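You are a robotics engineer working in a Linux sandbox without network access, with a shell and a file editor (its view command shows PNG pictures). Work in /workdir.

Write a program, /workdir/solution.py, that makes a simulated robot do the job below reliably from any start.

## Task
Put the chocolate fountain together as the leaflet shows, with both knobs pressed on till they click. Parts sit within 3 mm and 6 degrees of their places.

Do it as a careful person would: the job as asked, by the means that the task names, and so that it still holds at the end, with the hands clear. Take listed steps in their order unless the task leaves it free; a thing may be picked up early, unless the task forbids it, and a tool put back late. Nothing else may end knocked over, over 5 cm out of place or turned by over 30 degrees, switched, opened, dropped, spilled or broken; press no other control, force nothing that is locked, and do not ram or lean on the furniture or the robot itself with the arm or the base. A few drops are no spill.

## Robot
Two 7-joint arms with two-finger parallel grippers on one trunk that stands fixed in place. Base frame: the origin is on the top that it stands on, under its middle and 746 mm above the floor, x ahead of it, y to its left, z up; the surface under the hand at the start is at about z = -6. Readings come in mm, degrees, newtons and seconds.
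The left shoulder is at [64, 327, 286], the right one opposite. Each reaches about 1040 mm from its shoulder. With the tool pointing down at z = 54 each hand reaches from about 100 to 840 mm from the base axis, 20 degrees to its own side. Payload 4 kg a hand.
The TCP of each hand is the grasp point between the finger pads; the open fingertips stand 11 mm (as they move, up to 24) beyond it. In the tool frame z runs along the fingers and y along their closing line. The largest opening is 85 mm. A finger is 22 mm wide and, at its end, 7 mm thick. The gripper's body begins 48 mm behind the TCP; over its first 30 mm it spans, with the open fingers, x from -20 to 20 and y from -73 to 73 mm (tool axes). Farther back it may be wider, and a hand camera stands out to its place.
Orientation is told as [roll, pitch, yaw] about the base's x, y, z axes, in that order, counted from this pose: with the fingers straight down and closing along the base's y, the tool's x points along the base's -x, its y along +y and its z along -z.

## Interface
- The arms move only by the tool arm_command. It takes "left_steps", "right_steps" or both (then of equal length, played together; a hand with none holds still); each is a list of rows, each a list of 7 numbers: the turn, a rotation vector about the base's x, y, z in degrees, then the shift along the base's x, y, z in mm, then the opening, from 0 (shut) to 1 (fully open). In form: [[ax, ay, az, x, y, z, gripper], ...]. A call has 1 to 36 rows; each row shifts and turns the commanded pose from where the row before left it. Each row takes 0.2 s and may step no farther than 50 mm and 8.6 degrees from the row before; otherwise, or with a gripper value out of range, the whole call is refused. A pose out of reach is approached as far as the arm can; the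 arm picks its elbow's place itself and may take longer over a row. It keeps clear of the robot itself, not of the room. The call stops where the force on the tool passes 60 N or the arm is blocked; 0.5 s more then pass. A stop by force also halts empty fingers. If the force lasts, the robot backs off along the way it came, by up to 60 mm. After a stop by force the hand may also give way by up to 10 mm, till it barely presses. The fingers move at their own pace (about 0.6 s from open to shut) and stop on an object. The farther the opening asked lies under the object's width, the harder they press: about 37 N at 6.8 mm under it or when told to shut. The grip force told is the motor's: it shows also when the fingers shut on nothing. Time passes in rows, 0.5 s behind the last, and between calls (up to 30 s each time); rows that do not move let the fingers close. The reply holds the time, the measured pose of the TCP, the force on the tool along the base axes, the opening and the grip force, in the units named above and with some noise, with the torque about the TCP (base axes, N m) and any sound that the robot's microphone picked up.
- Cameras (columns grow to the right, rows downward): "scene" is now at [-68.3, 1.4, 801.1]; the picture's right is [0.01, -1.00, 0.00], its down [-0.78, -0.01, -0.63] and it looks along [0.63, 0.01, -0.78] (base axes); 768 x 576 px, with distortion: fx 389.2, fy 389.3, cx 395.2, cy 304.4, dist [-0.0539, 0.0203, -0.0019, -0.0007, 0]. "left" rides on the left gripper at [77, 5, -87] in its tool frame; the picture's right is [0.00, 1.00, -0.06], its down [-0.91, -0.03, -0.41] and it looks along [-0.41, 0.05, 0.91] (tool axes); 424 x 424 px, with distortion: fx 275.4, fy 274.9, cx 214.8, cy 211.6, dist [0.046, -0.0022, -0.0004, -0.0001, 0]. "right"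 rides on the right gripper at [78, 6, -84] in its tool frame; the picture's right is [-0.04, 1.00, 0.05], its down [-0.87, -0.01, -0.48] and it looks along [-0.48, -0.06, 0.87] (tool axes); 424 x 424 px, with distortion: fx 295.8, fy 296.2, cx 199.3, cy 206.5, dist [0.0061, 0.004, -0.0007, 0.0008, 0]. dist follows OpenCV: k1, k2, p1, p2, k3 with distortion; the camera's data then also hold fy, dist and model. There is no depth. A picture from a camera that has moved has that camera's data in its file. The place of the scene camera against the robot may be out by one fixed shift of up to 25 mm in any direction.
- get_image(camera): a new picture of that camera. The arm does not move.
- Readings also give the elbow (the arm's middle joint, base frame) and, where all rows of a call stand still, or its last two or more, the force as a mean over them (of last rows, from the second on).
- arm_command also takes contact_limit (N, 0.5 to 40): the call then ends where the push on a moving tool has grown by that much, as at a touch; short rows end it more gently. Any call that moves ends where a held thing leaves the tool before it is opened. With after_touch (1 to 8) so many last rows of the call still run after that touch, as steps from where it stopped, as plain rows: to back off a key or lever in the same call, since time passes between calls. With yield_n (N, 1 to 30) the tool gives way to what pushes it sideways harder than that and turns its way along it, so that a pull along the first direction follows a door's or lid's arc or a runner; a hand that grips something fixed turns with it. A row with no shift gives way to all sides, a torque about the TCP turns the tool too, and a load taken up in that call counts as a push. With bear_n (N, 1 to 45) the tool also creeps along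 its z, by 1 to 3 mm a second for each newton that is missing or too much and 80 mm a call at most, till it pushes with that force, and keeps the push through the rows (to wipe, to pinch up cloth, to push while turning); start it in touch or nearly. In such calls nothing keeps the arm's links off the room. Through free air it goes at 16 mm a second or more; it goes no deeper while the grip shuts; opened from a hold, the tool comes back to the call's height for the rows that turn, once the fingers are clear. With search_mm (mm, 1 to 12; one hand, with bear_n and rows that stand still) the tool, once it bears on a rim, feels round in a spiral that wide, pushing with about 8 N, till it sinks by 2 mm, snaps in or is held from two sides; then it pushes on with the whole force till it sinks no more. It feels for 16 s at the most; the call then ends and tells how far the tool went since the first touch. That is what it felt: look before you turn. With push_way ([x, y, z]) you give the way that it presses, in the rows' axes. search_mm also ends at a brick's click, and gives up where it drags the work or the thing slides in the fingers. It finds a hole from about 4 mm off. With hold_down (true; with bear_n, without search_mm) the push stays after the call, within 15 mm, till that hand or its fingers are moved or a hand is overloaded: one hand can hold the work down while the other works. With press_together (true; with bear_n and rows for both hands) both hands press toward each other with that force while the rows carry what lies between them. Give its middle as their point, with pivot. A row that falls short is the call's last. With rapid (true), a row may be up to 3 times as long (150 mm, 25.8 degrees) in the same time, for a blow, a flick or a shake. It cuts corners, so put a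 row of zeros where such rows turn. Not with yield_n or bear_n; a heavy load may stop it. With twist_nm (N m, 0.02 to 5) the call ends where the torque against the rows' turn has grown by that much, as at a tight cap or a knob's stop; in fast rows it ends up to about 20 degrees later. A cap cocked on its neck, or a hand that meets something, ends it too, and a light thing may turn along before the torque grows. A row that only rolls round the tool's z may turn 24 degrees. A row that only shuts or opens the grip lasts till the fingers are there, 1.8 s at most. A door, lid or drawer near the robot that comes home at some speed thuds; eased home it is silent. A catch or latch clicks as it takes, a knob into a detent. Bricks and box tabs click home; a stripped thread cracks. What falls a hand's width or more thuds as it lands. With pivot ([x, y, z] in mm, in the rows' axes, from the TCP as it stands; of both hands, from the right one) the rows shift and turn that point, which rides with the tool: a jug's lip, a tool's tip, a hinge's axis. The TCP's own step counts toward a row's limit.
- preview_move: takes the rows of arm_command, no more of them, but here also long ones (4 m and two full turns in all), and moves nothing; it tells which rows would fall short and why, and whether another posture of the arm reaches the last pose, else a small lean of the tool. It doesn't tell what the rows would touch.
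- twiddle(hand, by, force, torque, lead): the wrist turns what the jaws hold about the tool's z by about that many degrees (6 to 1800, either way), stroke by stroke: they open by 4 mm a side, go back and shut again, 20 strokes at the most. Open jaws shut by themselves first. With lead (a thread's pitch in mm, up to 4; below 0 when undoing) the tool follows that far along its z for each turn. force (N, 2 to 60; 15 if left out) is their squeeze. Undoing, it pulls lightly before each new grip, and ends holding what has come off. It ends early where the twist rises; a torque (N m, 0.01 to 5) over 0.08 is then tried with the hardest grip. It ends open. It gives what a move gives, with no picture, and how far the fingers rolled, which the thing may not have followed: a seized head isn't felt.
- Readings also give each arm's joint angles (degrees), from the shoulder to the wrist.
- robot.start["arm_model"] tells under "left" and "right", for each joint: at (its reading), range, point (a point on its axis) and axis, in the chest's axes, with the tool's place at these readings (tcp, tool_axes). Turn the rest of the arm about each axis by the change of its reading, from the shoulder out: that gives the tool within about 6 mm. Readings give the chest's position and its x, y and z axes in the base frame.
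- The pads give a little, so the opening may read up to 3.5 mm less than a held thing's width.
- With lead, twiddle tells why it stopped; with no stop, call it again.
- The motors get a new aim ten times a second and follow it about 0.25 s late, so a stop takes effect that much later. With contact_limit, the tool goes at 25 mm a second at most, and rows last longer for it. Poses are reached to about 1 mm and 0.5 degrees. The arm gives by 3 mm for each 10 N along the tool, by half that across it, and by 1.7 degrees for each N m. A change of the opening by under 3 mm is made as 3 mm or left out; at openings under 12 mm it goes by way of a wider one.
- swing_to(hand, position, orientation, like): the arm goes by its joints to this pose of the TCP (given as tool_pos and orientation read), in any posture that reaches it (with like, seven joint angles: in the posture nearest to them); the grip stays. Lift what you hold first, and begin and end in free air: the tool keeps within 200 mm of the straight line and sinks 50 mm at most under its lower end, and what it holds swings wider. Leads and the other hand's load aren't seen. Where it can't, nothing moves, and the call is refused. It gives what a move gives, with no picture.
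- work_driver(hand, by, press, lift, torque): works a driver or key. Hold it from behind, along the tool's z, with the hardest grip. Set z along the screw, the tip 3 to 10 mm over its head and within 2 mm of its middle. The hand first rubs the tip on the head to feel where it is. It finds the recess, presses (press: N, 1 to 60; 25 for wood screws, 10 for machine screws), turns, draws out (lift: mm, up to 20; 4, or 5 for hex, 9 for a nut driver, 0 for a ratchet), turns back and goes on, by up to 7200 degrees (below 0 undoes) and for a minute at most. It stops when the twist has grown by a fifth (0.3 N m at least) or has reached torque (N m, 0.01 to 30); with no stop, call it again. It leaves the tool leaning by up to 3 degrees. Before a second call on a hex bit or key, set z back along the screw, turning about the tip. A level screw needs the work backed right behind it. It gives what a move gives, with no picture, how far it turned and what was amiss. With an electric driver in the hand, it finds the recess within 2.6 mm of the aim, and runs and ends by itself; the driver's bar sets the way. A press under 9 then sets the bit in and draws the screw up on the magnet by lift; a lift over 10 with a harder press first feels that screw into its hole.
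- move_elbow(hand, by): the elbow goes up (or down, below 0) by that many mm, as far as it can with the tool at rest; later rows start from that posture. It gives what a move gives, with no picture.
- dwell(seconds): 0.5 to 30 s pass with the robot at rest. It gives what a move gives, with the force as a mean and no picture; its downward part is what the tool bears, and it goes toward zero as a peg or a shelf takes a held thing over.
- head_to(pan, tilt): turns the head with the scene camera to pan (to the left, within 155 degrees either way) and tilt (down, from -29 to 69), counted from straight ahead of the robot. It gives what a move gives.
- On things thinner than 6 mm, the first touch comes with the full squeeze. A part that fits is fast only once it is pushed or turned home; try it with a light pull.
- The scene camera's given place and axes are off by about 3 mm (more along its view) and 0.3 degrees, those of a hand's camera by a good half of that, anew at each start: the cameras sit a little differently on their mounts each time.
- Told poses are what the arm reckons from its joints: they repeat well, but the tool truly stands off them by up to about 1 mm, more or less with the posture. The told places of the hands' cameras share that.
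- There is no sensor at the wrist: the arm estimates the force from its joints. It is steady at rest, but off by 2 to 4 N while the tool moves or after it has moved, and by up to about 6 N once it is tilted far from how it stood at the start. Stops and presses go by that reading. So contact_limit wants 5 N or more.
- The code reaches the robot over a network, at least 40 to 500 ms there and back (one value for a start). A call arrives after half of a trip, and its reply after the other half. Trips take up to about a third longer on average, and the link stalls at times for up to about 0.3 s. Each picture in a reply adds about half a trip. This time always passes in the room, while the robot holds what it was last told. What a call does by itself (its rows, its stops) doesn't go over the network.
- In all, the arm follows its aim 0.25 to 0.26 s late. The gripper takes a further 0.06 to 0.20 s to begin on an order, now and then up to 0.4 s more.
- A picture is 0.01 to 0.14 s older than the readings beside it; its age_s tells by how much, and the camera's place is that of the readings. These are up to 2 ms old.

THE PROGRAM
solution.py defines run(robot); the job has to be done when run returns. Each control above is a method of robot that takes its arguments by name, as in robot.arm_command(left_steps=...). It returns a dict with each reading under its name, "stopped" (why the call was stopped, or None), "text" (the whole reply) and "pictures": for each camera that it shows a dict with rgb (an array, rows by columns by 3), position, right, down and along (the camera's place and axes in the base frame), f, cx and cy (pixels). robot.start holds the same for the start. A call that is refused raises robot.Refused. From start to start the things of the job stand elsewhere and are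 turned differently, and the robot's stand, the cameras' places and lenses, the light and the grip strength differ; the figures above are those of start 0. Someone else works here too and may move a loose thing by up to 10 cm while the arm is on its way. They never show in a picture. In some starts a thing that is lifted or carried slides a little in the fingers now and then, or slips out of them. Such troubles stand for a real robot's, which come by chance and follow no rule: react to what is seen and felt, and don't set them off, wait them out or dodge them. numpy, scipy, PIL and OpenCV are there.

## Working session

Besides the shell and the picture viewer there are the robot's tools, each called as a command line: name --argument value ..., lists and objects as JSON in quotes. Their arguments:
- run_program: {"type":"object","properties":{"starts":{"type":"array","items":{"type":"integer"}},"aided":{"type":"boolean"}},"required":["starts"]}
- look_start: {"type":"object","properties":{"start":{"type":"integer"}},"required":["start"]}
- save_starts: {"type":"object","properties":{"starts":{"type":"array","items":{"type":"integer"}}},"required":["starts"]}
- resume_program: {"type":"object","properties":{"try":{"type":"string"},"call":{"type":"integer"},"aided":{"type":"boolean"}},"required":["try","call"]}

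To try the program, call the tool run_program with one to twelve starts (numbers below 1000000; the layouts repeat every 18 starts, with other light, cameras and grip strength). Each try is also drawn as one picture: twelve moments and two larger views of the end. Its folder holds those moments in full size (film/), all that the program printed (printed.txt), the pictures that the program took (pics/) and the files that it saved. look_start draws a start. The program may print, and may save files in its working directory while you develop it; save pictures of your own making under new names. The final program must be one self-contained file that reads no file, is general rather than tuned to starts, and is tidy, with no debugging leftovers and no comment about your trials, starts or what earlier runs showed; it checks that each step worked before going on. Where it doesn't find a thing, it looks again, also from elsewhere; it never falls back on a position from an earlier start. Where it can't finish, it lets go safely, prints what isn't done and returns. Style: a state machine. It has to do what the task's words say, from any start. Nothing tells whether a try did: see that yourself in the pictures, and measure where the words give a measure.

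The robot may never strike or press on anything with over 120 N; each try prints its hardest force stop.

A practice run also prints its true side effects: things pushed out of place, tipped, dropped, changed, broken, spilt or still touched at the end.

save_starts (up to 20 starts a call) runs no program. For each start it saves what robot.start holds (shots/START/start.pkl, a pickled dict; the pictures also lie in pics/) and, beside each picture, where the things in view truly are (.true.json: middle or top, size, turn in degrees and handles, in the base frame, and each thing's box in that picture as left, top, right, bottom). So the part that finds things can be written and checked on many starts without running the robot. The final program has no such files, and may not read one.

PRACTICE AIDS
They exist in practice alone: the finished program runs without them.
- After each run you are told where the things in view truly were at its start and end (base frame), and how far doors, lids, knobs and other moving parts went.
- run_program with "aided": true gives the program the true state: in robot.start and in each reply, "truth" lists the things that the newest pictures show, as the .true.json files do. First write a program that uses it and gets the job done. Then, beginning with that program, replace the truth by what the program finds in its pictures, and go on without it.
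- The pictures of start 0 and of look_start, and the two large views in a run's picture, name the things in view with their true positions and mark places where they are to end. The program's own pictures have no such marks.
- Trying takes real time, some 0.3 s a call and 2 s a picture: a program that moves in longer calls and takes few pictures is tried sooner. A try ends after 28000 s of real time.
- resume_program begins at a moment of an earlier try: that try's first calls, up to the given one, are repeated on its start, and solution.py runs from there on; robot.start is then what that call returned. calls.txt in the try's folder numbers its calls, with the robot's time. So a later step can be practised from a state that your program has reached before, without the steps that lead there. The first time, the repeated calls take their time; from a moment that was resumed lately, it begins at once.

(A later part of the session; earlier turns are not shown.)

```bash
cd /workdir && cat src/e_find.py src/e_zbench.py
```

```text
@functools.lru_cache(maxsize=6000)
def coarse_outline(shape, eye):
    """Some points and tangents of a shape's outline."""
    points, tangents = shape.outline(np.array(eye), 5.0)
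    pick = np.linspace(0, len(points) - 1, min(len(points), 70)).astype(int)
    return points[pick], tangents[pick]


def sweep(views, shape, ways, middles, others=()):
    """How well the shape matches the pictures, for each way it may be turned and each place of its middle."""
    total, weight, best = np.zeros((3, len(ways), len(middles)))
    tiles = np.floor(middles[:, 0] / 110) * 1000 + np.floor(middles[:, 1] / 110)
    for view in views:
        camera = view.camera
        seen = view.shows(middles, others)
        for tile, (i, axes) in itertools.product(np.unique(tiles[seen]), enumerate(ways)):
            index = np.flatnonzero(seen & (tiles == tile))
            pose = centred(shape, middles[index].mean(axis=0), axes).pose
            local, tangents = coarse_outline(shape, tuple(np.floor(pose.local(camera.p) / 30) * 30 + 15))
            way = view.pixels(pose(local + 0.1 * tangents), camera) - view.pixels(pose(local), camera)
            bins = np.rint(np.arctan2(-way[:, 0], way[:, 1]) / np.pi * View.BINS).astype(int) % View.BINS
            offsets = (local - shape.middle) @ axes.T @ camera.R
            at = np.float32(camera.local(middles[index]))[:, None] + np.float32(offsets)
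            rows, columns = view.cells(at[..., :2] / at[..., 2:] * np.float32(view.f) + np.float32(view.c))
            slack = int(np.clip(round(1.8 * view.f[0] / at[..., 2].mean()), 1, 4))
            marks = view.response(slack)[bins, rows, columns].mean(axis=1) / 255
            total[i, index] += marks
            weight[i, index] += view.valid[rows, columns].mean(axis=1)
            best[i, index] = np.maximum(best[i, index], marks)
    return 0.7 * total / (weight + 0.3) + 0.3 * best


def centred(shape, middle, axes):
    return Body(shape, Pose(middle - axes @ shape.middle, axes))


def peaks(scores, places, count, apart):
    """Indices of the best places, some way apart."""
    scores, found = scores.copy(), []
    while len(found) < count and scores.max(initial=0) > 0:
        found.append(int(scores.argmax()))
        scores[norm(places[:, :2] - places[found[-1], :2]) < apart] = 0
    return found


def grid(xs, ys, step, z=0.0):
    x, y = np.meshgrid(np.arange(*xs, step), np.arange(*ys, step))
    return np.stack([x.ravel(), y.ravel(), np.full(x.size, z)], axis=1)


def fountain_bodies(pose, scale):
    """Bowl, knob shafts and coloured discs of the fountain's base."""
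    return [Body(Revolved(BOWL, scale), pose),
            *(Body(Revolved(SHAFT, scale), pose @ Pose(np.array(disc) * scale)) for disc in DISCS),
            Body(Wire([circle(disc, DISC_RADIUS) for disc in DISCS], scale), pose)]


def panel_outline(scale):
    (x, _, _), (_, y, z) = PANEL
    return Wire([[(x, 90, z), (x, y, z), (-x, y, z), (-x, 90, z)], *(circle(disc, DISC_RADIUS) for disc in DISCS)], scale)


def find_fountain(views, places, yaws, scales=SCALES):
    """Pose and scale of the fountain's base, or None."""
    found = []
    for scale in scales:
        bowl, panel = Revolved(BOWL, scale), panel_outline(scale)
        for i in peaks(sweep(views, bowl, [np.eye(3)], places + bowl.middle)[0], places, 2, 30):
            place = places[i] + fit(views, lambda x: [Body(bowl, Pose(places[i] + x))], (5, 5, 4), reaches=(4.5, 3, 1.5))
            standing = Body(bowl, Pose(place))
            mark = support(views, standing)[0]
            if mark > 0.2:
                panel_mark, yaw = max((support(views, Body(panel, Pose(place, turn(UP * yaw))), [standing])[0], yaw)
                                      for yaw in yaws)
                found.append((mark + panel_mark, yaw, scale, place))
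    if not found:
        return None
    _, yaw, scale, place = max(found, key=lambda entry: entry[0])
    return Pose(place, turn(UP * yaw)), scale


def find_leaflet(view, fountain, table_z):
    """The bodies of the leaflet's stand, which is beside the board on the robot's side; None if it does not show."""
    places = fountain(grid((-400, -170), (-220, 240), 5)) * [1, 1, 0] + UP * table_z
    found = []
    for yaw, scale in itertools.product(range(-24, 25, 2), SCALES):
        axes = turn(UP * yaw) @ fountain.R
        edges = Wire(LEAFLET_EDGES, scale)
        scores = sweep([view], edges, [axes], places + axes @ edges.middle)[0]
        found.append((scores.max(), scale, Pose(places[scores.argmax()], axes)))
    fitted = []
    for _, scale, pose in sorted(found, key=lambda entry: -entry[0])[:6]:
        def stand(x):
            return [Body(Wire(LEAFLET_EDGES, scale + x[3]), Pose(pose.p + [x[0], x[1], 0], turn(UP * x[2]) @ pose.R))]
        x = fit([view], stand, (6, 6, 2, 0.02))
        fitted.append((support([view], stand(x)[0])[0], stand(x)[0].pose, scale + x[3]))
    mark, pose, scale = max(fitted, key=lambda entry: entry[0])
    return leaflet_bodies(pose, scale) if mark > 0.45 else None


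class Part(Body):
    """A loose part; its pose is None while it is not known."""

    def __init__(self, kind, shape):
        super().__init__(shape, None)
        self.kind, self.seated = kind, False


def refit(views, body, others, shift=4.0, tilt=8.0, reaches=(4.5, 3, 3, 1.5, 1.5), axes=np.eye(3)):
    """The body moved onto the pictures' edges, by about the given shift and tilt at most.

    Bright things look a little too large, so their size in a picture is not trusted for their distance.
    """
    def moved(x):
        R = turn(axes @ x[3:6]) @ turn(body.pose.axis * x[6])
        return [Body(body.shape, body.pose.turned(R, body.middle).moved(axes @ x[:3]))]

    def nearer(view, x):
        return view.camera.moved(x[7] * (body.middle - view.camera.p))

    spread = np.r_[np.ones(3) * shift, np.ones(3) * tilt, 60 if isinstance(body.shape, Auger) else 1e-3, 0.025]
    return moved(fit(views, moved, spread, others, reaches, nearer))[0]


class Bench:
    """What is known of the work place: the fountain's base, the leaflet, the loose parts and the cameras' mounts."""

    def __init__(self):
        self.mounts = {name: Pose() for name in ("scene", "left", "right")}
        self.board_tints = {}
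        self.fountain, self.board, self.scale = None, None, 1.0
        self.leaflet, self.parts = [], []

    def at(self, points):
        return self.fountain(np.asarray(points, float) * self.scale)

    def on_board(self, points):
        return self.board(np.asarray(points, float) * self.scale)

    def base(self):
        return [*fountain_bodies(self.fountain, self.scale)[:-1], Body(Block(*PANEL, self.scale), self.fountain)]

    def ground(self):
        table = Block((-900, -1100, -90), (600, 1100, BOARD[0][2]), self.scale)
        return [Body(table, self.board), Body(Block(*BOARD, self.scale), self.board)]

    def things(self, without=None):
        """All that stands on the table and the board."""
        return self.base() + self.leaflet + [part for part in self.parts if part.pose and part is not without]

    def loose(self):
        return [part for part in self.parts if part.pose and not part.seated]

    def lost(self):
        return [part for part in self.parts if not part.pose]

    def tower(self):
        return [part for part in self.parts if part.seated]

    def floor(self, points):
        """Height of the table, the board, the panel or the bowl under each point."""
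        height = np.full(len(points), float(BOARD[0][2]))
        for pose, (low, high) in ((self.board, BOARD), (self.fountain, PANEL)):
            local = pose.local(points) / self.scale
            height[np.all((local[:, :2] > low[:2]) & (local[:, :2] < high[:2]), axis=1)] = high[2]
        radius, (rim, bottom) = norm(local[:, :2]), BOWL[6:8]
        height = np.where(radius < rim[0], np.interp(radius, *zip(bottom, rim)), height)
        return self.fountain.p[2] + height * self.scale

    def calibrate(self, views, reaches):
        """Fits the base's pose and scale together with the errors of the cameras' told poses."""
        names = list(self.mounts)

        def bodies(x):
            pose, scale = Pose(self.fountain.p + x[:3], turn(UP * x[3]) @ self.fountain.R), self.scale + x[4]
            return [*fountain_bodies(pose, scale), Body(Block(*PANEL, scale), pose), Body(Block(*BOARD, scale), pose)]

        def mount(name, x):
            error = x[5:].reshape(-1, 6)[names.index(name)]
            return Pose(error[:3], turn(error[3:]))

        spread = [8, 8, 6, 3, 0.03] + [15] * 3 + [0.3] * 3 + [1.7, 1.7, 2.5, 0.2, 0.2, 0.2] * 2
        start = np.concatenate([np.zeros(5)] + [np.r_[pose.p, rotvec_of(pose.R)] for pose in self.mounts.values()])
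        x = fit(views, bodies, spread, self.things()[len(self.base()):], reaches,
                lambda view, x: view.told @ mount(view.name, x), start)
        self.fountain = self.board = bodies(x)[0].pose
        self.scale += x[4]
        self.mounts.update({name: mount(name, x) for name in names})

    def register(self, view, hiders):
        """Shifts a view's camera so that the fountain, as built so far, lies on the picture's edges."""
        fixed = [*fountain_bodies(self.fountain, self.scale), self.base()[-1], *self.tower()]
        camera = view.camera
        view.shift = view.shift + fit([view], lambda _: fixed, (0.5, 0.5, 0.3), hiders, (3, 2.25, 1.5),
                                      lambda _, x: camera.moved(x))

    def follow_base(self, views, hiders):
        """Tells whether the views show the base to have been moved; if so it is placed anew, with the tower."""
        def bodies(pose):
            return [*fountain_bodies(pose, self.scale), Body(Block(*PANEL, self.scale), pose)]

        def fitted(start):
            def pose(x):
                return Pose(start.p + [x[0], x[1], 0], turn(UP * x[2]) @ start.R)
            return pose(fit(views, lambda x: bodies(pose(x)), (5, 5, 2), hiders, (7.5, 4.5, 3, 2.25, 1.5)))

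        hiders = [*hiders, *self.leaflet, *self.tower()]
        poses = [self.fountain, fitted(self.fountain)]
        (before, sight), (after, _) = (support(views, bodies(pose)[0], hiders) for pose in poses)
        log("base", before, after, sight, poses[1].p - poses[0].p, quiet=True)
        if max(before, after) < 0.2 and sight > 0.5:
            yaw = round(bearing(self.fountain.R[:, 0]))
            found = find_fountain(views, self.fountain.p + grid((-120, 121), (-120, 121), 3),
                                  range(yaw - 46, yaw + 47, 2), [self.scale])
            poses.append(fitted(found[0]) if found else self.fountain)
            after = support(views, bodies(poses[-1])[0], hiders)[0]
        if after < max(0.3, before + 0.1) or sight < 0.5 or norm(poses[-1].p - self.fountain.p) < 1.5:
            return False
        for part in self.tower():
            part.pose = poses[-1] @ self.fountain.inverse() @ part.pose
        self.fountain = poses[-1]
        return True

    def learn_tints(self, views):
        board = self.on_board(grid((-120, 160), (-400, 420), 20))
        for name in self.mounts:
            samples = [view.tints(board, self.things()) for view in views if view.name == name]
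            self.board_tints[name] = np.median(np.concatenate(samples), axis=0)

    def upright_poses(self, shape, places):
        """Ways and middles for a part that stands, or leans over an edge of the board."""
        standing = np.c_[places[:, :2], self.floor(places)] + shape.middle
        if isinstance(shape, Auger):
            return [([turn(UP * spin) for spin in range(0, 360, 90)], standing)]
        poses = [([np.eye(3)], standing)]
        local = self.board.local(places)[:, :2]
        low, high = (np.array(corner[:2]) * self.scale for corner in BOARD)
        for axis, sense in itertools.product((0, 1), (1, -1)):
            beyond = sense * (local[:, axis] - (high if sense > 0 else low)[axis])
            along = (local[:, 1 - axis] > low[1 - axis]) & (local[:, 1 - axis] < high[1 - axis])
            band = along & (beyond > -2) & (beyond < 0.8 * shape.radius)
            if band.any() and shape.height < 2 * shape.radius:
                slope = min(-BOARD[0][2] * self.scale / (1.45 * shape.radius), 0.7)
                axes = turn_onto(UP, UP + sense * slope * self.board.R[:, axis])
                feet = np.c_[places[band, :2], self.board.p[2] - slope * beyond[band]]
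                poses.append(([axes], feet + axes @ shape.middle))
        return poses

    def fallen_poses(self, shape, places):
        """Ways and middles for a part that lies on its side or upside down."""
        spots = np.c_[places[:, :2], self.floor(places)]
        step = 6 if isinstance(shape, Auger) else 15
        poses = [] if isinstance(shape, Auger) else [([turn([180, 0, 0])], spots + shape.middle)]
        if shape.height > 0.96 * shape.radius:
            poses.append(([turn(UP * yaw) @ turn([0, 90, 0]) for yaw in range(0, 360, step)], spots + UP * shape.radius))
        return poses

    def propped_poses(self, shape, places):
        """Ways and middles for a part that rests aslant."""
        spots = np.c_[places[:, :2], self.floor(places)]
        slants = [turn([0, tilt, 0]) for tilt in ((60, 70, 80, 100, 110, 120) if isinstance(shape, Auger) else (15, 32, 50, 72))]
        return [([turn(UP * yaw) @ slant for yaw in range(0, 360, 10 if isinstance(shape, Auger) else 24)],
                 spots - UP * ((shape.skin(8) - shape.middle) @ slant[2]).min()) for slant in slants]

    def measure(self, views, body, others, **spread):
        """Refits a part at rest; one that comes out nearly upright on the floor is set exactly so."""
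        body = refit(views, body, others, **spread)
        floor = self.floor(body.middle[None])[0]
        if angle_between(body.pose.axis, UP) < 6 and abs(body.pose.p[2] - floor) < 3:
            level = body.pose.turned(turn_onto(body.pose.axis, UP), body.middle)
            body = refit(views, Body(body.shape, level.moved(UP * (floor - level.p[2]))), others,
                         (2, 2, 1e-3), 1e-3, (2.25, 1.5))
        return body

    def take_stock(self, views, places, seat=None, kind=None):
        """Forgets the parts that the views show to be gone, and looks for all lost ones: at a seat, then at the places."""
        for part in self.loose():
            others = self.things(part)
            if support(views, part, others)[1] > 1.2:
                body = self.measure(views, part, others, shift=2, tilt=3)
                part.pose = body.pose if self.mark(part.kind, body, views, others) > least_mark(part.kind) - 0.08 else None
        for part in [part for part in self.lost() if part.kind == kind][:1]:
            self.locate_over(part, views, seat)
        for poses in (self.upright_poses, self.fallen_poses, self.propped_poses):
            for part in self.lost():
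                self.locate(part, views, places, poses)

    def locate_over(self, part, views, seat):
        """Looks for a part on its seat or caught above it, and sets its pose if it is there."""
        others, heights = self.things(part), np.arange(0, seat.rise, 1.5)
        scores = sweep(views, part.shape, [np.eye(3)], seat.pose.p + part.shape.middle + heights[:, None] * UP)[0]
        starts = [seat.pose.moved(UP * heights[i]) @ Pose(R=turn(UP * spin))
                  for i in [0, *peaks(scores, heights[:, None], 2, 5)]
                  for spin in range(0, 360, 90 if isinstance(part.shape, Auger) else 360)]
        bodies = [refit(views, Body(part.shape, pose), others, 1.5, 3) for pose in starts]
        marks = [self.mark(part.kind, body, views, others) for body in bodies]
        log("over", part.kind, len(views), np.array(marks), bodies[np.argmax(marks)].pose.p - seat.pose.p, angle_between(bodies[np.argmax(marks)].pose.axis, UP))
        part.pose = bodies[np.argmax(marks)].pose if max(marks) > least_mark(part.kind) else None

    def locate(self, part, views, places, poses):
        """Looks for a part in some poses at the places, and sets its pose if it is there."""
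        others = [Body(body.shape.filled, body.pose) if isinstance(body, Part) else body for body in self.things(part)]
        if poses != self.upright_poses:
            spots = np.c_[places[:, :2], self.floor(places) + min(part.shape.radius, part.shape.height / 2)]
            votes = [view.shows(spots, others) * (view.striking[view.cells(view.pixels(spots))] - 0.5) for view in views]
            places = places[np.sum(votes, axis=0) > 0]
        rough = []
        for ways, middles in poses(part.shape, places):
            middles = middles[gaps(as_balls(middles)[:, None], others) > 2]
            for axes, scores in zip(ways, sweep(views, part.shape, ways, middles, others)):
                for i in peaks(scores, middles, 8, 14):
                    body = centred(part.shape, middles[i], axes)
                    rough.append((scores[i] + 0.32 * gleam(part.kind, body, views, others), body))
        best, part.pose, tried = least_mark(part.kind), None, []
        for _, body in sorted(rough, key=lambda entry: -entry[0]):
            if len(tried) < 10 and sum(norm(body.middle - middle) < 30 for middle in tried) < 4:
                tried.append(body.middle)
                near = [view for view in views if view.shows(body.middle[None], others)[0]]
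                body = self.measure(near, body, others)
                mark = self.mark(part.kind, body, near, others)
                if mark > best and gaps(as_balls(body.pose(part.shape.skin(8))), others + self.ground()) > -4:
                    best, part.pose = mark, body.pose
        log("locate", part.kind, poses.__name__, best, part.pose and part.middle, part.pose and angle_between(part.pose.axis, UP), quiet=True)

    def locate_held(self, kind, views, body, tool):
        """A part as it now sits between the pads, where it may have slid and tipped; None if it does not show."""
        others, rough = self.things(), []
        slides = grid((-16, 17), (-16, 17), 2) @ tool.R.T[[0, 2, 1]]
        for tilt in range(-33, 34, 3):
            pose = body.pose.turned(turn(tilt * tool.R[:, 1]), tool([0, 0, 12]))
            middles = pose(body.shape.middle) + slides
            scores = sweep(views, body.shape, [pose.R], middles)[0] - abs(tilt) / 500 - norm(slides) / 400
            rough.append((scores.max(), centred(body.shape, middles[scores.argmax()], pose.R)))
        starts = [body, *(start for _, start in sorted(rough, key=lambda entry: -entry[0])[:4])]
        bodies = [refit(views, start, others, (2, 1, 2), (1, 2.5, 1), (6, 4.5, 3, 3, 1.5, 1.5), tool.R) for start in starts]
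        marks = [self.mark(kind, found, views, others) - angle_between(found.pose.axis, body.pose.axis) / 300 / len(views)
                 for found in bodies]
        log("held", len(views), np.array(marks), (bodies[np.argmax(marks)].middle - body.middle) @ tool.R, rotvec_of(turn_onto(body.pose.axis, bodies[np.argmax(marks)].pose.axis)) @ tool.R)
        return bodies[np.argmax(marks)] if max(marks) > least_mark(kind) - 0.08 else None

    def locate_held_ring(self, view, ring, tool, width):
        """The ring, squeezed oval, where the picture shows its colour between the pads; None if it does not show."""
        outer, wall = ring.shape.radius, ring.shape.length[0]
        across = (width - wall) / 2
        oval = np.array(circle((0, 0, 0), 1)) * [1.8 * (outer - wall / 2) - 0.8 * across, across, 0]
        way = unit(np.cross(tool.R[:, 1], ring.pose.axis))
        axes = np.array([way, tool.R[:, 1], ring.pose.axis])
        slides = np.arange(-12, 12.5, 0.5)
        points = np.array([ring.middle + slides[:, None, None] * way + oval @ turn([0, tilt, 0]) @ axes
                           for tilt in range(-50, 51, 10)])
        colours = np.maximum(view.rgb[view.cells(view.pixels(points))], 0) + 6
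        redness = np.log(colours[..., 0] / colours[..., 1]) - self.board_tints[view.name][0]
        shares = np.mean(redness > TINTS["seal ring"][0][0], axis=2).max(axis=0)
        log("held ring", shares.max(), slides[shares > shares.max() - 0.04].mean())
        if shares.max() < 0.55:
            return None
        return Body(ring.shape, ring.pose.moved(way * slides[shares > shares.max() - 0.04].mean()))

    def mark(self, kind, body, views, others):
        """How well the pictures bear out that a part of this kind is there."""
        core = Body(getattr(body.shape, "core", body.shape), body.pose)
        skin = body.pose(core.shape.skin(4))
        tints = [tint for view in views for tint in view.tints(skin, [core, *others]) - self.board_tints[view.name]]
        low, high = TINTS.get(kind, STEEL_TINT)
        if not tints or np.any((np.median(tints, axis=0) < low) | (np.median(tints, axis=0) > high)):
            return 0.0
        share, sight = support(views, body, others)
        return (share + 0.22 * gleam(kind, body, views, others)) * sight / (sight + 0.15)
```

```bash
cd /workdir && cat src/f_arm.py src/g_plan.py
```

```text
# -------------------------------------------------------------------- moving

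class Setback(Exception):
    """A step did not work out; the job recovers and tries again."""


TOLD_ZERO = np.diag([-1.0, 1.0, -1.0])
OPEN = 85.0


def about(axis, degrees):
    """A stack of rotations about the y (1) or z (2) axis."""
    c, s = np.cos(np.radians(degrees)), np.sin(np.radians(degrees))
    i, j = (axis + 1) % 3, (axis + 2) % 3
    R = np.zeros(np.shape(degrees) + (3, 3))
    R[..., axis, axis], R[..., i, i], R[..., j, j], R[..., j, i], R[..., i, j] = 1, c, c, s, -s
    return R


class Link:
    """The connection to the robot, with its latest readings and the sounds heard."""

    def __init__(self, robot):
        self.robot, self.readings, self.sounds = robot, dict(robot.start), []

    def call(self, control, **arguments):
        try:
            reply = getattr(self.robot, control)(**arguments)
        except self.robot.Refused as refusal:
            raise Setback(f"{control} was refused: {refusal}") from None
        self.readings.update(reply)
        self.sounds += re.findall("snap|click|pop", str(reply.get("heard")))
        return reply


class Arm:
    """One arm: its kinematics, the room it takes up, and its moves."""

    SWIVELS = np.array([0.0, -25, 25, -50, 50, -75, 75])
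    EXITS = [(25, 0), (55, 0), (110, 0), (110, 70), (170, 0), (190, 110), (225, 0), (280, 60), (330, 170), (0, -80), (90, -80)]

    def __init__(self, link, name):
        self.link, self.name = link, name
        self.side = 1 if name == "left" else -1
        self.aim, self.opening = self.pose, OPEN
        self.load, self.least_width, self.loss = None, 0.0, None
        self.goal, self.shunned = self.joints, []
        self.read_model(link.readings["arm_model"][name])
        picture = link.readings["pictures"].get(name) or link.call("get_image", camera=name)["pictures"][name]
        self.camera = self.pose.inverse() @ camera_pose(picture)
        self.rest = self.high_posture(390)

    def read_model(self, model):
        """Link lengths and joint senses, from the model turned back to its upright zero posture."""
        frame = Pose(self.link.readings["chest position"], np.array(self.link.readings["chest axes"]).T)
        points, senses = [], []
        for point, axis, angle in zip(model["point"], model["axis"], model["at"]):
            points.append(frame(point))
            senses.append(np.sign(np.sum(frame.R @ axis)))
            frame = frame @ Pose().turned(turn(-angle * unit(axis)), np.array(point))
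        self.senses, self.limits = np.array(senses), np.array(model["range"])
        self.shoulder = np.array([*points[0][:2], points[1][2]])
        self.upper, self.fore = points[3][2] - points[1][2], points[5][2] - points[3][2]
        self.offsets = points[2][1] - points[0][1], points[5][1] - points[2][1]
        self.hand = frame(model["tcp"])[2] - points[5][2]
        self.flange = frame.R @ np.array(model["tool_axes"]).T

    def reading(self, what):
        return np.array(self.link.readings[f"{self.name}_{what}"], float)

    @property
    def pose(self):
        told = Rotation.from_euler("xyz", self.reading("orientation"), degrees=True)
        return Pose(self.reading("tool_pos"), told.as_matrix() @ TOLD_ZERO)

    @property
    def joints(self):
        return self.reading("joint angles")

    @property
    def width(self):
        return float(self.reading("gripper_width"))

    @property
    def resting(self):
        return np.abs(self.joints - self.rest).max() < 8

    @property
    def held(self):
        return Body(self.load.shape, self.pose @ self.load.pose)

    def forward(self, joints):
        """Elbow, wrist, TCP and tool axes for rows of joint angles."""
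        q = (joints * self.senses).T
        upper = about(2, q[0]) @ about(1, q[1])
        rolled = upper @ about(2, q[2])
        fore = rolled @ about(1, q[3])
        axes = fore @ about(2, q[4]) @ about(1, q[5]) @ about(2, q[6]) @ self.flange
        elbow = self.shoulder + upper @ [0, self.offsets[0], self.upper]
        wrist = elbow + fore @ [0, self.offsets[1], self.fore]
        return elbow, wrist, wrist + self.hand * axes[..., 2], axes

    def postures(self, pose):
        """Joint angles for a pose, one row for each elbow swivel and wrist flip, and how awkward each is."""
        target = pose.p - self.hand * pose.axis - self.shoulder
        (a, b), c3, s3 = self.offsets, np.cos(np.radians(self.SWIVELS)), np.sin(np.radians(self.SWIVELS))
        u, v = 2 * self.upper * self.fore, 2 * a * self.fore * s3
        rest = (target @ target - a * a - b * b - 2 * a * b * c3 - self.upper ** 2 - self.fore ** 2) / np.hypot(u, v)
        q4 = np.arctan2(v, u) + np.arccos(np.clip(rest, -1, 1))
        out = self.fore * np.sin(q4)
        wx, wy, wz = out * c3 - b * s3, a + out * s3 + b * c3, self.upper + self.fore * np.cos(q4)
        level = np.sqrt(np.maximum(target[:2] @ target[:2] - wy ** 2, 0))
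        q1 = np.arctan2(target[1], target[0]) - np.arctan2(wy, level)
        q2 = np.arctan2(level, target[2]) - np.arctan2(wx, wz)
        q1, q2, q4 = np.degrees([q1, q2, q4])
        fore = about(2, q1) @ about(1, q2) @ about(2, self.SWIVELS) @ about(1, q4)
        W = fore.transpose(0, 2, 1) @ pose.R @ self.flange.T
        q5, q6, q7 = np.degrees([np.arctan2(W[:, 1, 2], W[:, 0, 2]), np.arccos(np.clip(W[:, 2, 2], -1, 1)),
                                 np.arctan2(W[:, 2, 1], -W[:, 2, 0])])
        rows = np.concatenate([np.stack([q1, q2, self.SWIVELS, q4, q5 + flip, q6 * sense, q7 + flip], axis=1)
                               for flip, sense in ((0, 1), (180, -1))])
        joints = (rows * self.senses + 180) % 360 - 180
        room = np.minimum(joints - self.limits[:, 0], self.limits[:, 1] - joints).min(axis=1)
        cost = (np.abs(joints[:, 2]) / 60 + np.abs(joints[:, 4]) / 200 + np.maximum(25 - room, 0) / 10
                + np.maximum(20 - np.abs(joints[:, 5]), 0) / 10 + np.maximum(np.abs(joints[:, 0]) - 80, 0) / 5
                + np.maximum(np.abs(joints[:, 3]) - 120, 0) / 5
                + sum(1.5 * (np.abs(joints - posture).max(axis=1) < 30) for posture in self.shunned))
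        reached = np.tile((np.abs(rest) < 1) & (level > 0), 2) & (room > 7)
        return joints, np.where(reached, cost, np.inf)

    def link_balls(self, joints):
        elbow, wrist, _, _ = self.forward(joints)
        share = np.linspace(0, 1, 7)[:, None]
        centres = np.concatenate([elbow[:, None] + 0.7 * share * (self.shoulder - elbow)[:, None],
                                  elbow[:, None] + share * (wrist - elbow)[:, None]], axis=1)
        return as_balls(centres, 54.0)

    def balls(self, joints):
        """Arm, hand and load as balls, for rows of joint angles."""
        _, _, tcp, axes = self.forward(joints)
        local = hand_balls(round(self.width))
        if self.load:
            local = np.concatenate([local, as_balls(self.load.pose(self.load.shape.skin(14)))])
        placed = np.repeat(local[None], len(joints), axis=0)
        placed[..., :3] = local[:, :3] @ axes.transpose(0, 2, 1) + tcp[:, None]
        return np.concatenate([placed, self.link_balls(joints)], axis=1)

    def hand_bodies(self, pose):
        return [Body(block, pose) for block in [Block((-22, -75, -95), (22, 75, -44)), *finger_blocks(self.width, 1.5)]]

    def bodies(self, joints):
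        """The arm in a posture, as something in the way of the other arm or of a camera."""
        elbow, wrist, tcp, axes = self.forward(joints)
        pose = Pose(tcp, axes)
        ends = [self.shoulder * [1, 1, 0], self.shoulder, elbow, wrist, pose([0, 0, -120])]
        rods = [Body(Revolved([(0, -40), (54, -40), (54, norm(b - a) + 40), (0, norm(b - a) + 40)]),
                     Pose(a, turn_onto(UP, b - a))) for a, b in zip(ends, ends[1:])]
        return [*rods, Body(Block((30, -48, -165), (105, 48, -75)), pose), *self.hand_bodies(pose)]

    def leg_is_free(self, start, end, obstacles, margins):
        """Whether the joints' straight way keeps clear; at its ends it may be as near as the margins say."""
        share = np.linspace(0, 1, int(np.abs(end - start) @ [0.5, 0.5, 0.3, 0.4, 0.2, 0.25, 0.1]) + 3)
        joints = start + share[:, None] * (end - start)
        tcp = self.forward(joints)[2]
        wanted = np.minimum(28, np.minimum(margins[0] + 0.15 * norm(tcp - tcp[0]), margins[1] + 0.15 * norm(tcp - tcp[-1])))
        return all(np.all(gaps(self.balls(joints[i::3]), obstacles) >= wanted[i::3]) for i in range(3))

    def route(self, goal, obstacles):
        """Postures that lead clear of the obstacles to the goal, by way of raised poses if need be."""
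        start = self.joints
        margins = np.minimum(gaps(self.balls(np.array([start, goal])), obstacles) - 3, 28)

        def exits(joints, margin):
            _, _, tcp, axes = self.forward(joints)
            inward = unit((self.shoulder - tcp) * [1, 1, 0])
            found = [(joints, margin)]
            for rise, back in self.EXITS:
                options, cost = self.postures(Pose(tcp + rise * UP + back * inward, axes))
                change = np.where(np.isfinite(cost), np.abs(options - joints).max(axis=1), np.inf)
                if change.min() < 70 and self.leg_is_free(joints, options[change.argmin()], obstacles, (margin, 28)):
                    found.append((options[change.argmin()], 28))
            return found

        if self.leg_is_free(start, goal, obstacles, margins):
            return [goal]
        pairs = sorted(itertools.product(exits(start, margins[0]), exits(goal, margins[1])),
                       key=lambda pair: norm(pair[0][0] - start) + norm(pair[1][0] - goal))
        for middles in ([], [(self.high_posture(420), 28)], [(self.high_posture(520), 28)]):
            for first, last in pairs:
                stops = [first, *middles, last]
                if all(self.leg_is_free(a[0], b[0], obstacles, (a[1], b[1])) for a, b in zip(stops, stops[1:])):
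                    return [joints for joints, _ in stops] + [goal]
        return []

    def high_posture(self, height):
        """The arm at its own side, with the hand over everything on the table."""
        options, cost = self.postures(Pose([400, 440 * self.side, height], tool_axes(15 * self.side, 10)))
        return options[cost.argmin()]

    def travel(self, goal, obstacles):
        """Goes clear of the obstacles to a posture; tells whether there was a way."""
        stops = self.route(goal, obstacles)
        self.goal = goal
        for start, end in zip([self.joints, *stops], stops):
            if np.abs(end - start).max() > 0.3:
                self.swing(start, end)
        return bool(stops)

    def swing(self, start, end):
        """Goes by the joints, in pieces short enough for each to be taken straight."""
        _, _, tcp, axes = self.forward(np.linspace(start, end, 9))
        bulge = norm(tcp - np.linspace(tcp[0], tcp[-1], 9)).max()
        if bulge > 90 or tcp[:, 2].min() < min(tcp[0, 2], tcp[-1, 2]) - 20 or np.abs(end - start).max() > 150:
            self.swing(start, (start + end) / 2)
            self.swing((start + end) / 2, end)
            return
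        angles = Rotation.from_matrix(axes[-1] @ TOLD_ZERO).as_euler("xyz", degrees=True)
        reply = self.link.call("swing_to", hand=self.name, position=tcp[-1].tolist(), orientation=angles.tolist(),
                               like=end.tolist())
        arrived = not reply["stopped"] and norm(self.pose.p - tcp[-1]) < 8
        self.aim = Pose(tcp[-1], axes[-1]) if arrived else self.pose
        self.check_load()
        if not arrived:
            raise Setback(f"the {self.name} arm was stopped on its way: {reply['stopped']}")

    def rows(self, steps, openings=None, **options):
        """Runs rows of turn and shift, and keeps track of the commanded pose."""
        openings = [self.opening] * len(steps) if openings is None else openings
        rows = [[*map(float, step), float(opening) / OPEN] for step, opening in zip(steps, openings)]
        reply = self.link.call("arm_command", **{f"{self.name}_steps": rows}, **options)
        total, self.opening = np.sum(steps, axis=0), openings[-1]
        if reply["stopped"]:
            total = total * np.clip((self.pose.p - self.aim.p) @ total[3:] / max(total[3:] @ total[3:], 1e-9), 0, 1)
        self.aim = Pose(self.aim.p + total[3:], turn(total[:3]) @ self.aim.R)
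        if norm(self.aim.p - self.pose.p) > 20:
            self.aim = self.pose
        self.check_load()
        return reply

    def glide(self, goal, speed=100.0, touch=None):
        """Goes straight to a pose; tells whether it got there without being stopped."""
        step = np.r_[rotvec_of(goal.R @ self.aim.R.T), goal.p - self.aim.p]
        count = int(np.clip(np.ceil(max(norm(step[:3]) / 4, norm(step[3:]) / (0.2 * speed))), 1, 36))
        return not self.rows([step / count] * count, **({"contact_limit": touch} if touch else {}))["stopped"]

    def set_opening(self, width, count=1):
        widths = np.linspace(self.opening, np.clip(width, 0, OPEN), count + 1)[1:]
        self.rows([np.zeros(6)] * (count + 1), [*widths, widths[-1]])

    def check_load(self):
        if self.load and self.width < self.least_width:
            self.load, self.loss = None, self.pose.p
            raise Setback(f"the part has left the {self.name} hand")


# ------------------------------------------------------------------ planning

# seat: where the part's foot ends, in the fountain's frame; rims: the heights of its foot at which it
# starts to slide over something; top: the highest point under it.
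Step = collections.namedtuple("Step", "kind seat rims top")
STEPS = [
    Step("seal ring", (0, 0, 60), (76,), 92),
    Step("auger", (0, 0, 76), (92,), 92),
    Step("tube", (0, 0, 67), (223, 84), 234),
    Step("large tier", (0, 0, 83), (109,), 234),
    Step("tube", (0, 0, 121), (223, 129), 234),
    Step("medium tier", (0, 0, 137), (163,), 234),
    Step("tube", (0, 0, 175), (223, 183), 234),
    Step("small tier", (0, 0, 191), (217,), 237),
    Step("crown", (0, 0, 229), (237,), 237),
    Step("heat knob", (-30, 140, 41), (51,), 51),
    Step("motor knob", (30, 140, 41), (51,), 51),
]

# low: how far down the part the pads come; width: the part's width there; tilts: of the tool against its axis.
Grip = collections.namedtuple("Grip", "low width tilts")
KNOB_GRIPS = [Grip(7, 26.2, (0, 10, 20, 30, 45, 60, 70))]
GRIPS = {
    "seal ring": [Grip(1.2, 46, (0, 10, 20, 30))],
    "auger": [Grip(122, 20.6, (0, 15, 30, 45, 60, 75, 90)), *(Grip(low, 20.6, (60, 75, 90, 100)) for low in (100, 80, 60))],
    "tube": [Grip(38.5, 30.4, (15, 30, 45, 52, 60, 70, 80, 90, 98, 106, 114))],
    "large tier": [Grip(25, 46, (30, 45, 52, 60, 70, 80))],
    "medium tier": [Grip(25, 46, (15, 30, 45, 52, 60, 70, 80))],
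    "small tier": [Grip(25, 46, (0, 15, 30, 45, 60))],
    "crown": [Grip(14, 54, (0, 15, 30, 45, 60, 75))],
    "heat knob": KNOB_GRIPS,
    "motor knob": KNOB_GRIPS,
}
STANDOFF = 70.0
HOVER = 14.0
SLACK = 18.0
LIFT = 45.0
SQUEEZE = 10.0
RING_SQUEEZE = 9.0
CARRY_COSTS = 1 / np.array([300, 300, 200, 300, 60, 100, 150])
MAST = Body(Block((-160, -70, 0), (40, 70, 880)), Pose())

# Where a part is to be set down from a rise above it, past rims at some heights over that pose.
Target = collections.namedtuple("Target", "pose rise rims")
Plan = collections.namedtuple("Plan", "cost arm part grip pick")


def grip_pose(low, width, tilt):
    """The tool in a part's frame when it holds the part at a tilt."""
    axes, sine = tool_axes(0, tilt), np.sin(np.radians(tilt))
    tips = np.array([12 * np.sqrt(sine), 0, low + 11 * sine])
    return Pose(tips - tip_reach(width) * axes[:, 2], axes)


def crowding(balls, loose, fixed):
    """A cost for how near the hand's balls come to things; only the fingers may come close to what is fixed."""
    fingers, body = balls[balls[:, 3] < 12], balls[balls[:, 3] >= 12]
    finger_room, body_room = gaps(fingers, loose), gaps(body, loose + fixed)
    if finger_room < 2.5 or body_room < 9 or gaps(fingers, fixed) < 0:
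        return np.inf
    return 4 * max(0.0, 1 - finger_room / 16) ** 2 + 4 * max(0.0, 1 - body_room / 28) ** 2


def backward(tool):
    return -STANDOFF * tool.axis


class Passage:
    """A way for the tool to come straight to a part's pose and to leave it again."""

    def __init__(self, arm, pose, path, postures, awkwardness, width, scene):
        self.arm, self.pose, self.path, self.postures = arm, pose, path, postures
        self.awkwardness, self.width, self.scene = awkwardness, width, scene

    def cost(self):
        width, (loose, fixed) = self.width, self.scene
        if gaps(self.arm.link_balls(self.postures), loose + fixed).min() < 12:
            return np.inf
        first, _, tool, last = self.path
        stations = [(hand_balls(round(width + SLACK)), tool.moved((end.p - tool.p) * share))
                    for end in (first, last) for share in (0, 0.15, 0.35, 0.6, 1)]
        balls = [np.c_[pose(local[:, :3]), local[:, 3]] for local, pose in [(hand_balls(round(width)), tool), *stations]]
        return self.awkwardness + crowding(np.concatenate(balls), loose, fixed)


def passages(arm, pose, grip, before, after, width, scene):
    """The passages within the arm's reach, all round the part's axis."""
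    found = []
    for azimuth in range(0, 360, 10):
        turned = pose @ Pose(R=turn(UP * azimuth))
        tool = turned @ grip
        path = [tool.moved(shift) for shift in (before(tool), before(tool) / 2, 0, after(tool))]
        joints, costs = map(np.array, zip(*map(arm.postures, path)))
        costs = costs.max(axis=0) + np.abs(np.diff(joints, axis=0)).max(axis=(0, 2)) / 40 + 3 * tool.R[2, 1] ** 2
        for rows in np.split(np.arange(len(costs)), 2):
            row = rows[costs[rows].argmin()]
            if costs[row] < 7:
                found.append(Passage(arm, turned, path, joints[:, row], costs[row], width, scene))
    return found


def nearest_passage(arm, options):
    """The best of the passages from the arm's present posture; None if none is clear."""
    best, least = None, np.inf
    for passage in sorted(options, key=lambda option: option.awkwardness):
        effort = np.abs(passage.postures[0] - arm.joints) @ CARRY_COSTS
        if effort + passage.awkwardness < least and effort + passage.cost < least:
            best, least = passage, effort + passage.cost
    return best


def plan_move(arm, part, lift, target, scale, scene):
    """The best way for an arm to take a part so that it can be set down on the target; None if there is none."""
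    best = Plan(np.inf, *[None] * 4)
    for low, width, tilt in [(low * scale, width * scale, tilt) for low, width, tilts in GRIPS[part.kind] for tilt in tilts]:
        grip = grip_pose(low, width, tilt)
        picks = tilt / 30 < best.cost and passages(arm, part.pose, grip, backward, lambda _: lift * UP, width, scene)
        places = picks and passages(arm, target.pose, grip, lambda _: target.rise * UP, backward, width, scene)
        if not places:
            continue
        lifted, hovering = np.array([p.postures[-1] for p in picks]), np.array([p.postures[0] for p in places])
        effort = (np.abs(lifted[:, None] - hovering) @ CARRY_COSTS + np.abs(lifted - arm.rest)[:, 4:5] / 200
                  + tilt / 30 + max(0.0, -arm.side * part.middle[1]) / 300)
        bounds = effort + np.add.outer([p.awkwardness for p in picks], [p.awkwardness for p in places])
        for i, j in zip(*np.unravel_index(np.argsort(bounds, axis=None), bounds.shape)):
            if bounds[i, j] >= best.cost:
                break
            if effort[i, j] + picks[i].cost + places[j].cost < best.cost:
                best = Plan(effort[i, j] + picks[i].cost + places[j].cost, arm, part, grip, picks[i])
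    return best if best.arm else None


def vantages(arm, points, earlier, distances, tilts, hiders, rng):
    """Postures from which the arm's camera shows the points, best first.

    Earlier tells for each former view which points it showed, and from which way.
    """
    need = 0.4 ** sum((seen for seen, _ in earlier), np.zeros(len(points)))
    options = []
    for target in rng.choice(points, 500, p=need / need.sum()):
        axes = tool_axes(bearing(target - arm.shoulder) + rng.uniform(-110, 110), rng.uniform(*tilts))
        tool = Pose(target - axes @ (arm.camera.p + rng.uniform(*distances) * arm.camera.axis), axes)
        joints, costs = arm.postures(tool)
        if costs.min() < 2.5:
            camera = tool @ arm.camera
            x, y, z = camera.local(points).T
            seen = (np.abs(x) < 0.6 * z) & (y > -0.6 * z) & (y < np.where(np.abs(x) < 0.25 * z, 0.5, 0.1) * z)
            for body in hiders:
                seen[seen] = ~body.hides(points[seen], camera.p)
            worth = need * seen * np.minimum(distances[0] / z, z / distances[0])
            for before, way in earlier:
                worth = worth * np.where(before, 0.15 + 0.85 * norm(np.cross(way, unit(camera.p - points))), 1)
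            posture = joints[costs.argmin()]
            options.append((worth.sum() / (1 + np.abs(posture - arm.joints).max() / 600), posture))
    return [posture for worth, posture in sorted(options, key=lambda option: -option[0]) if worth > 0]
```

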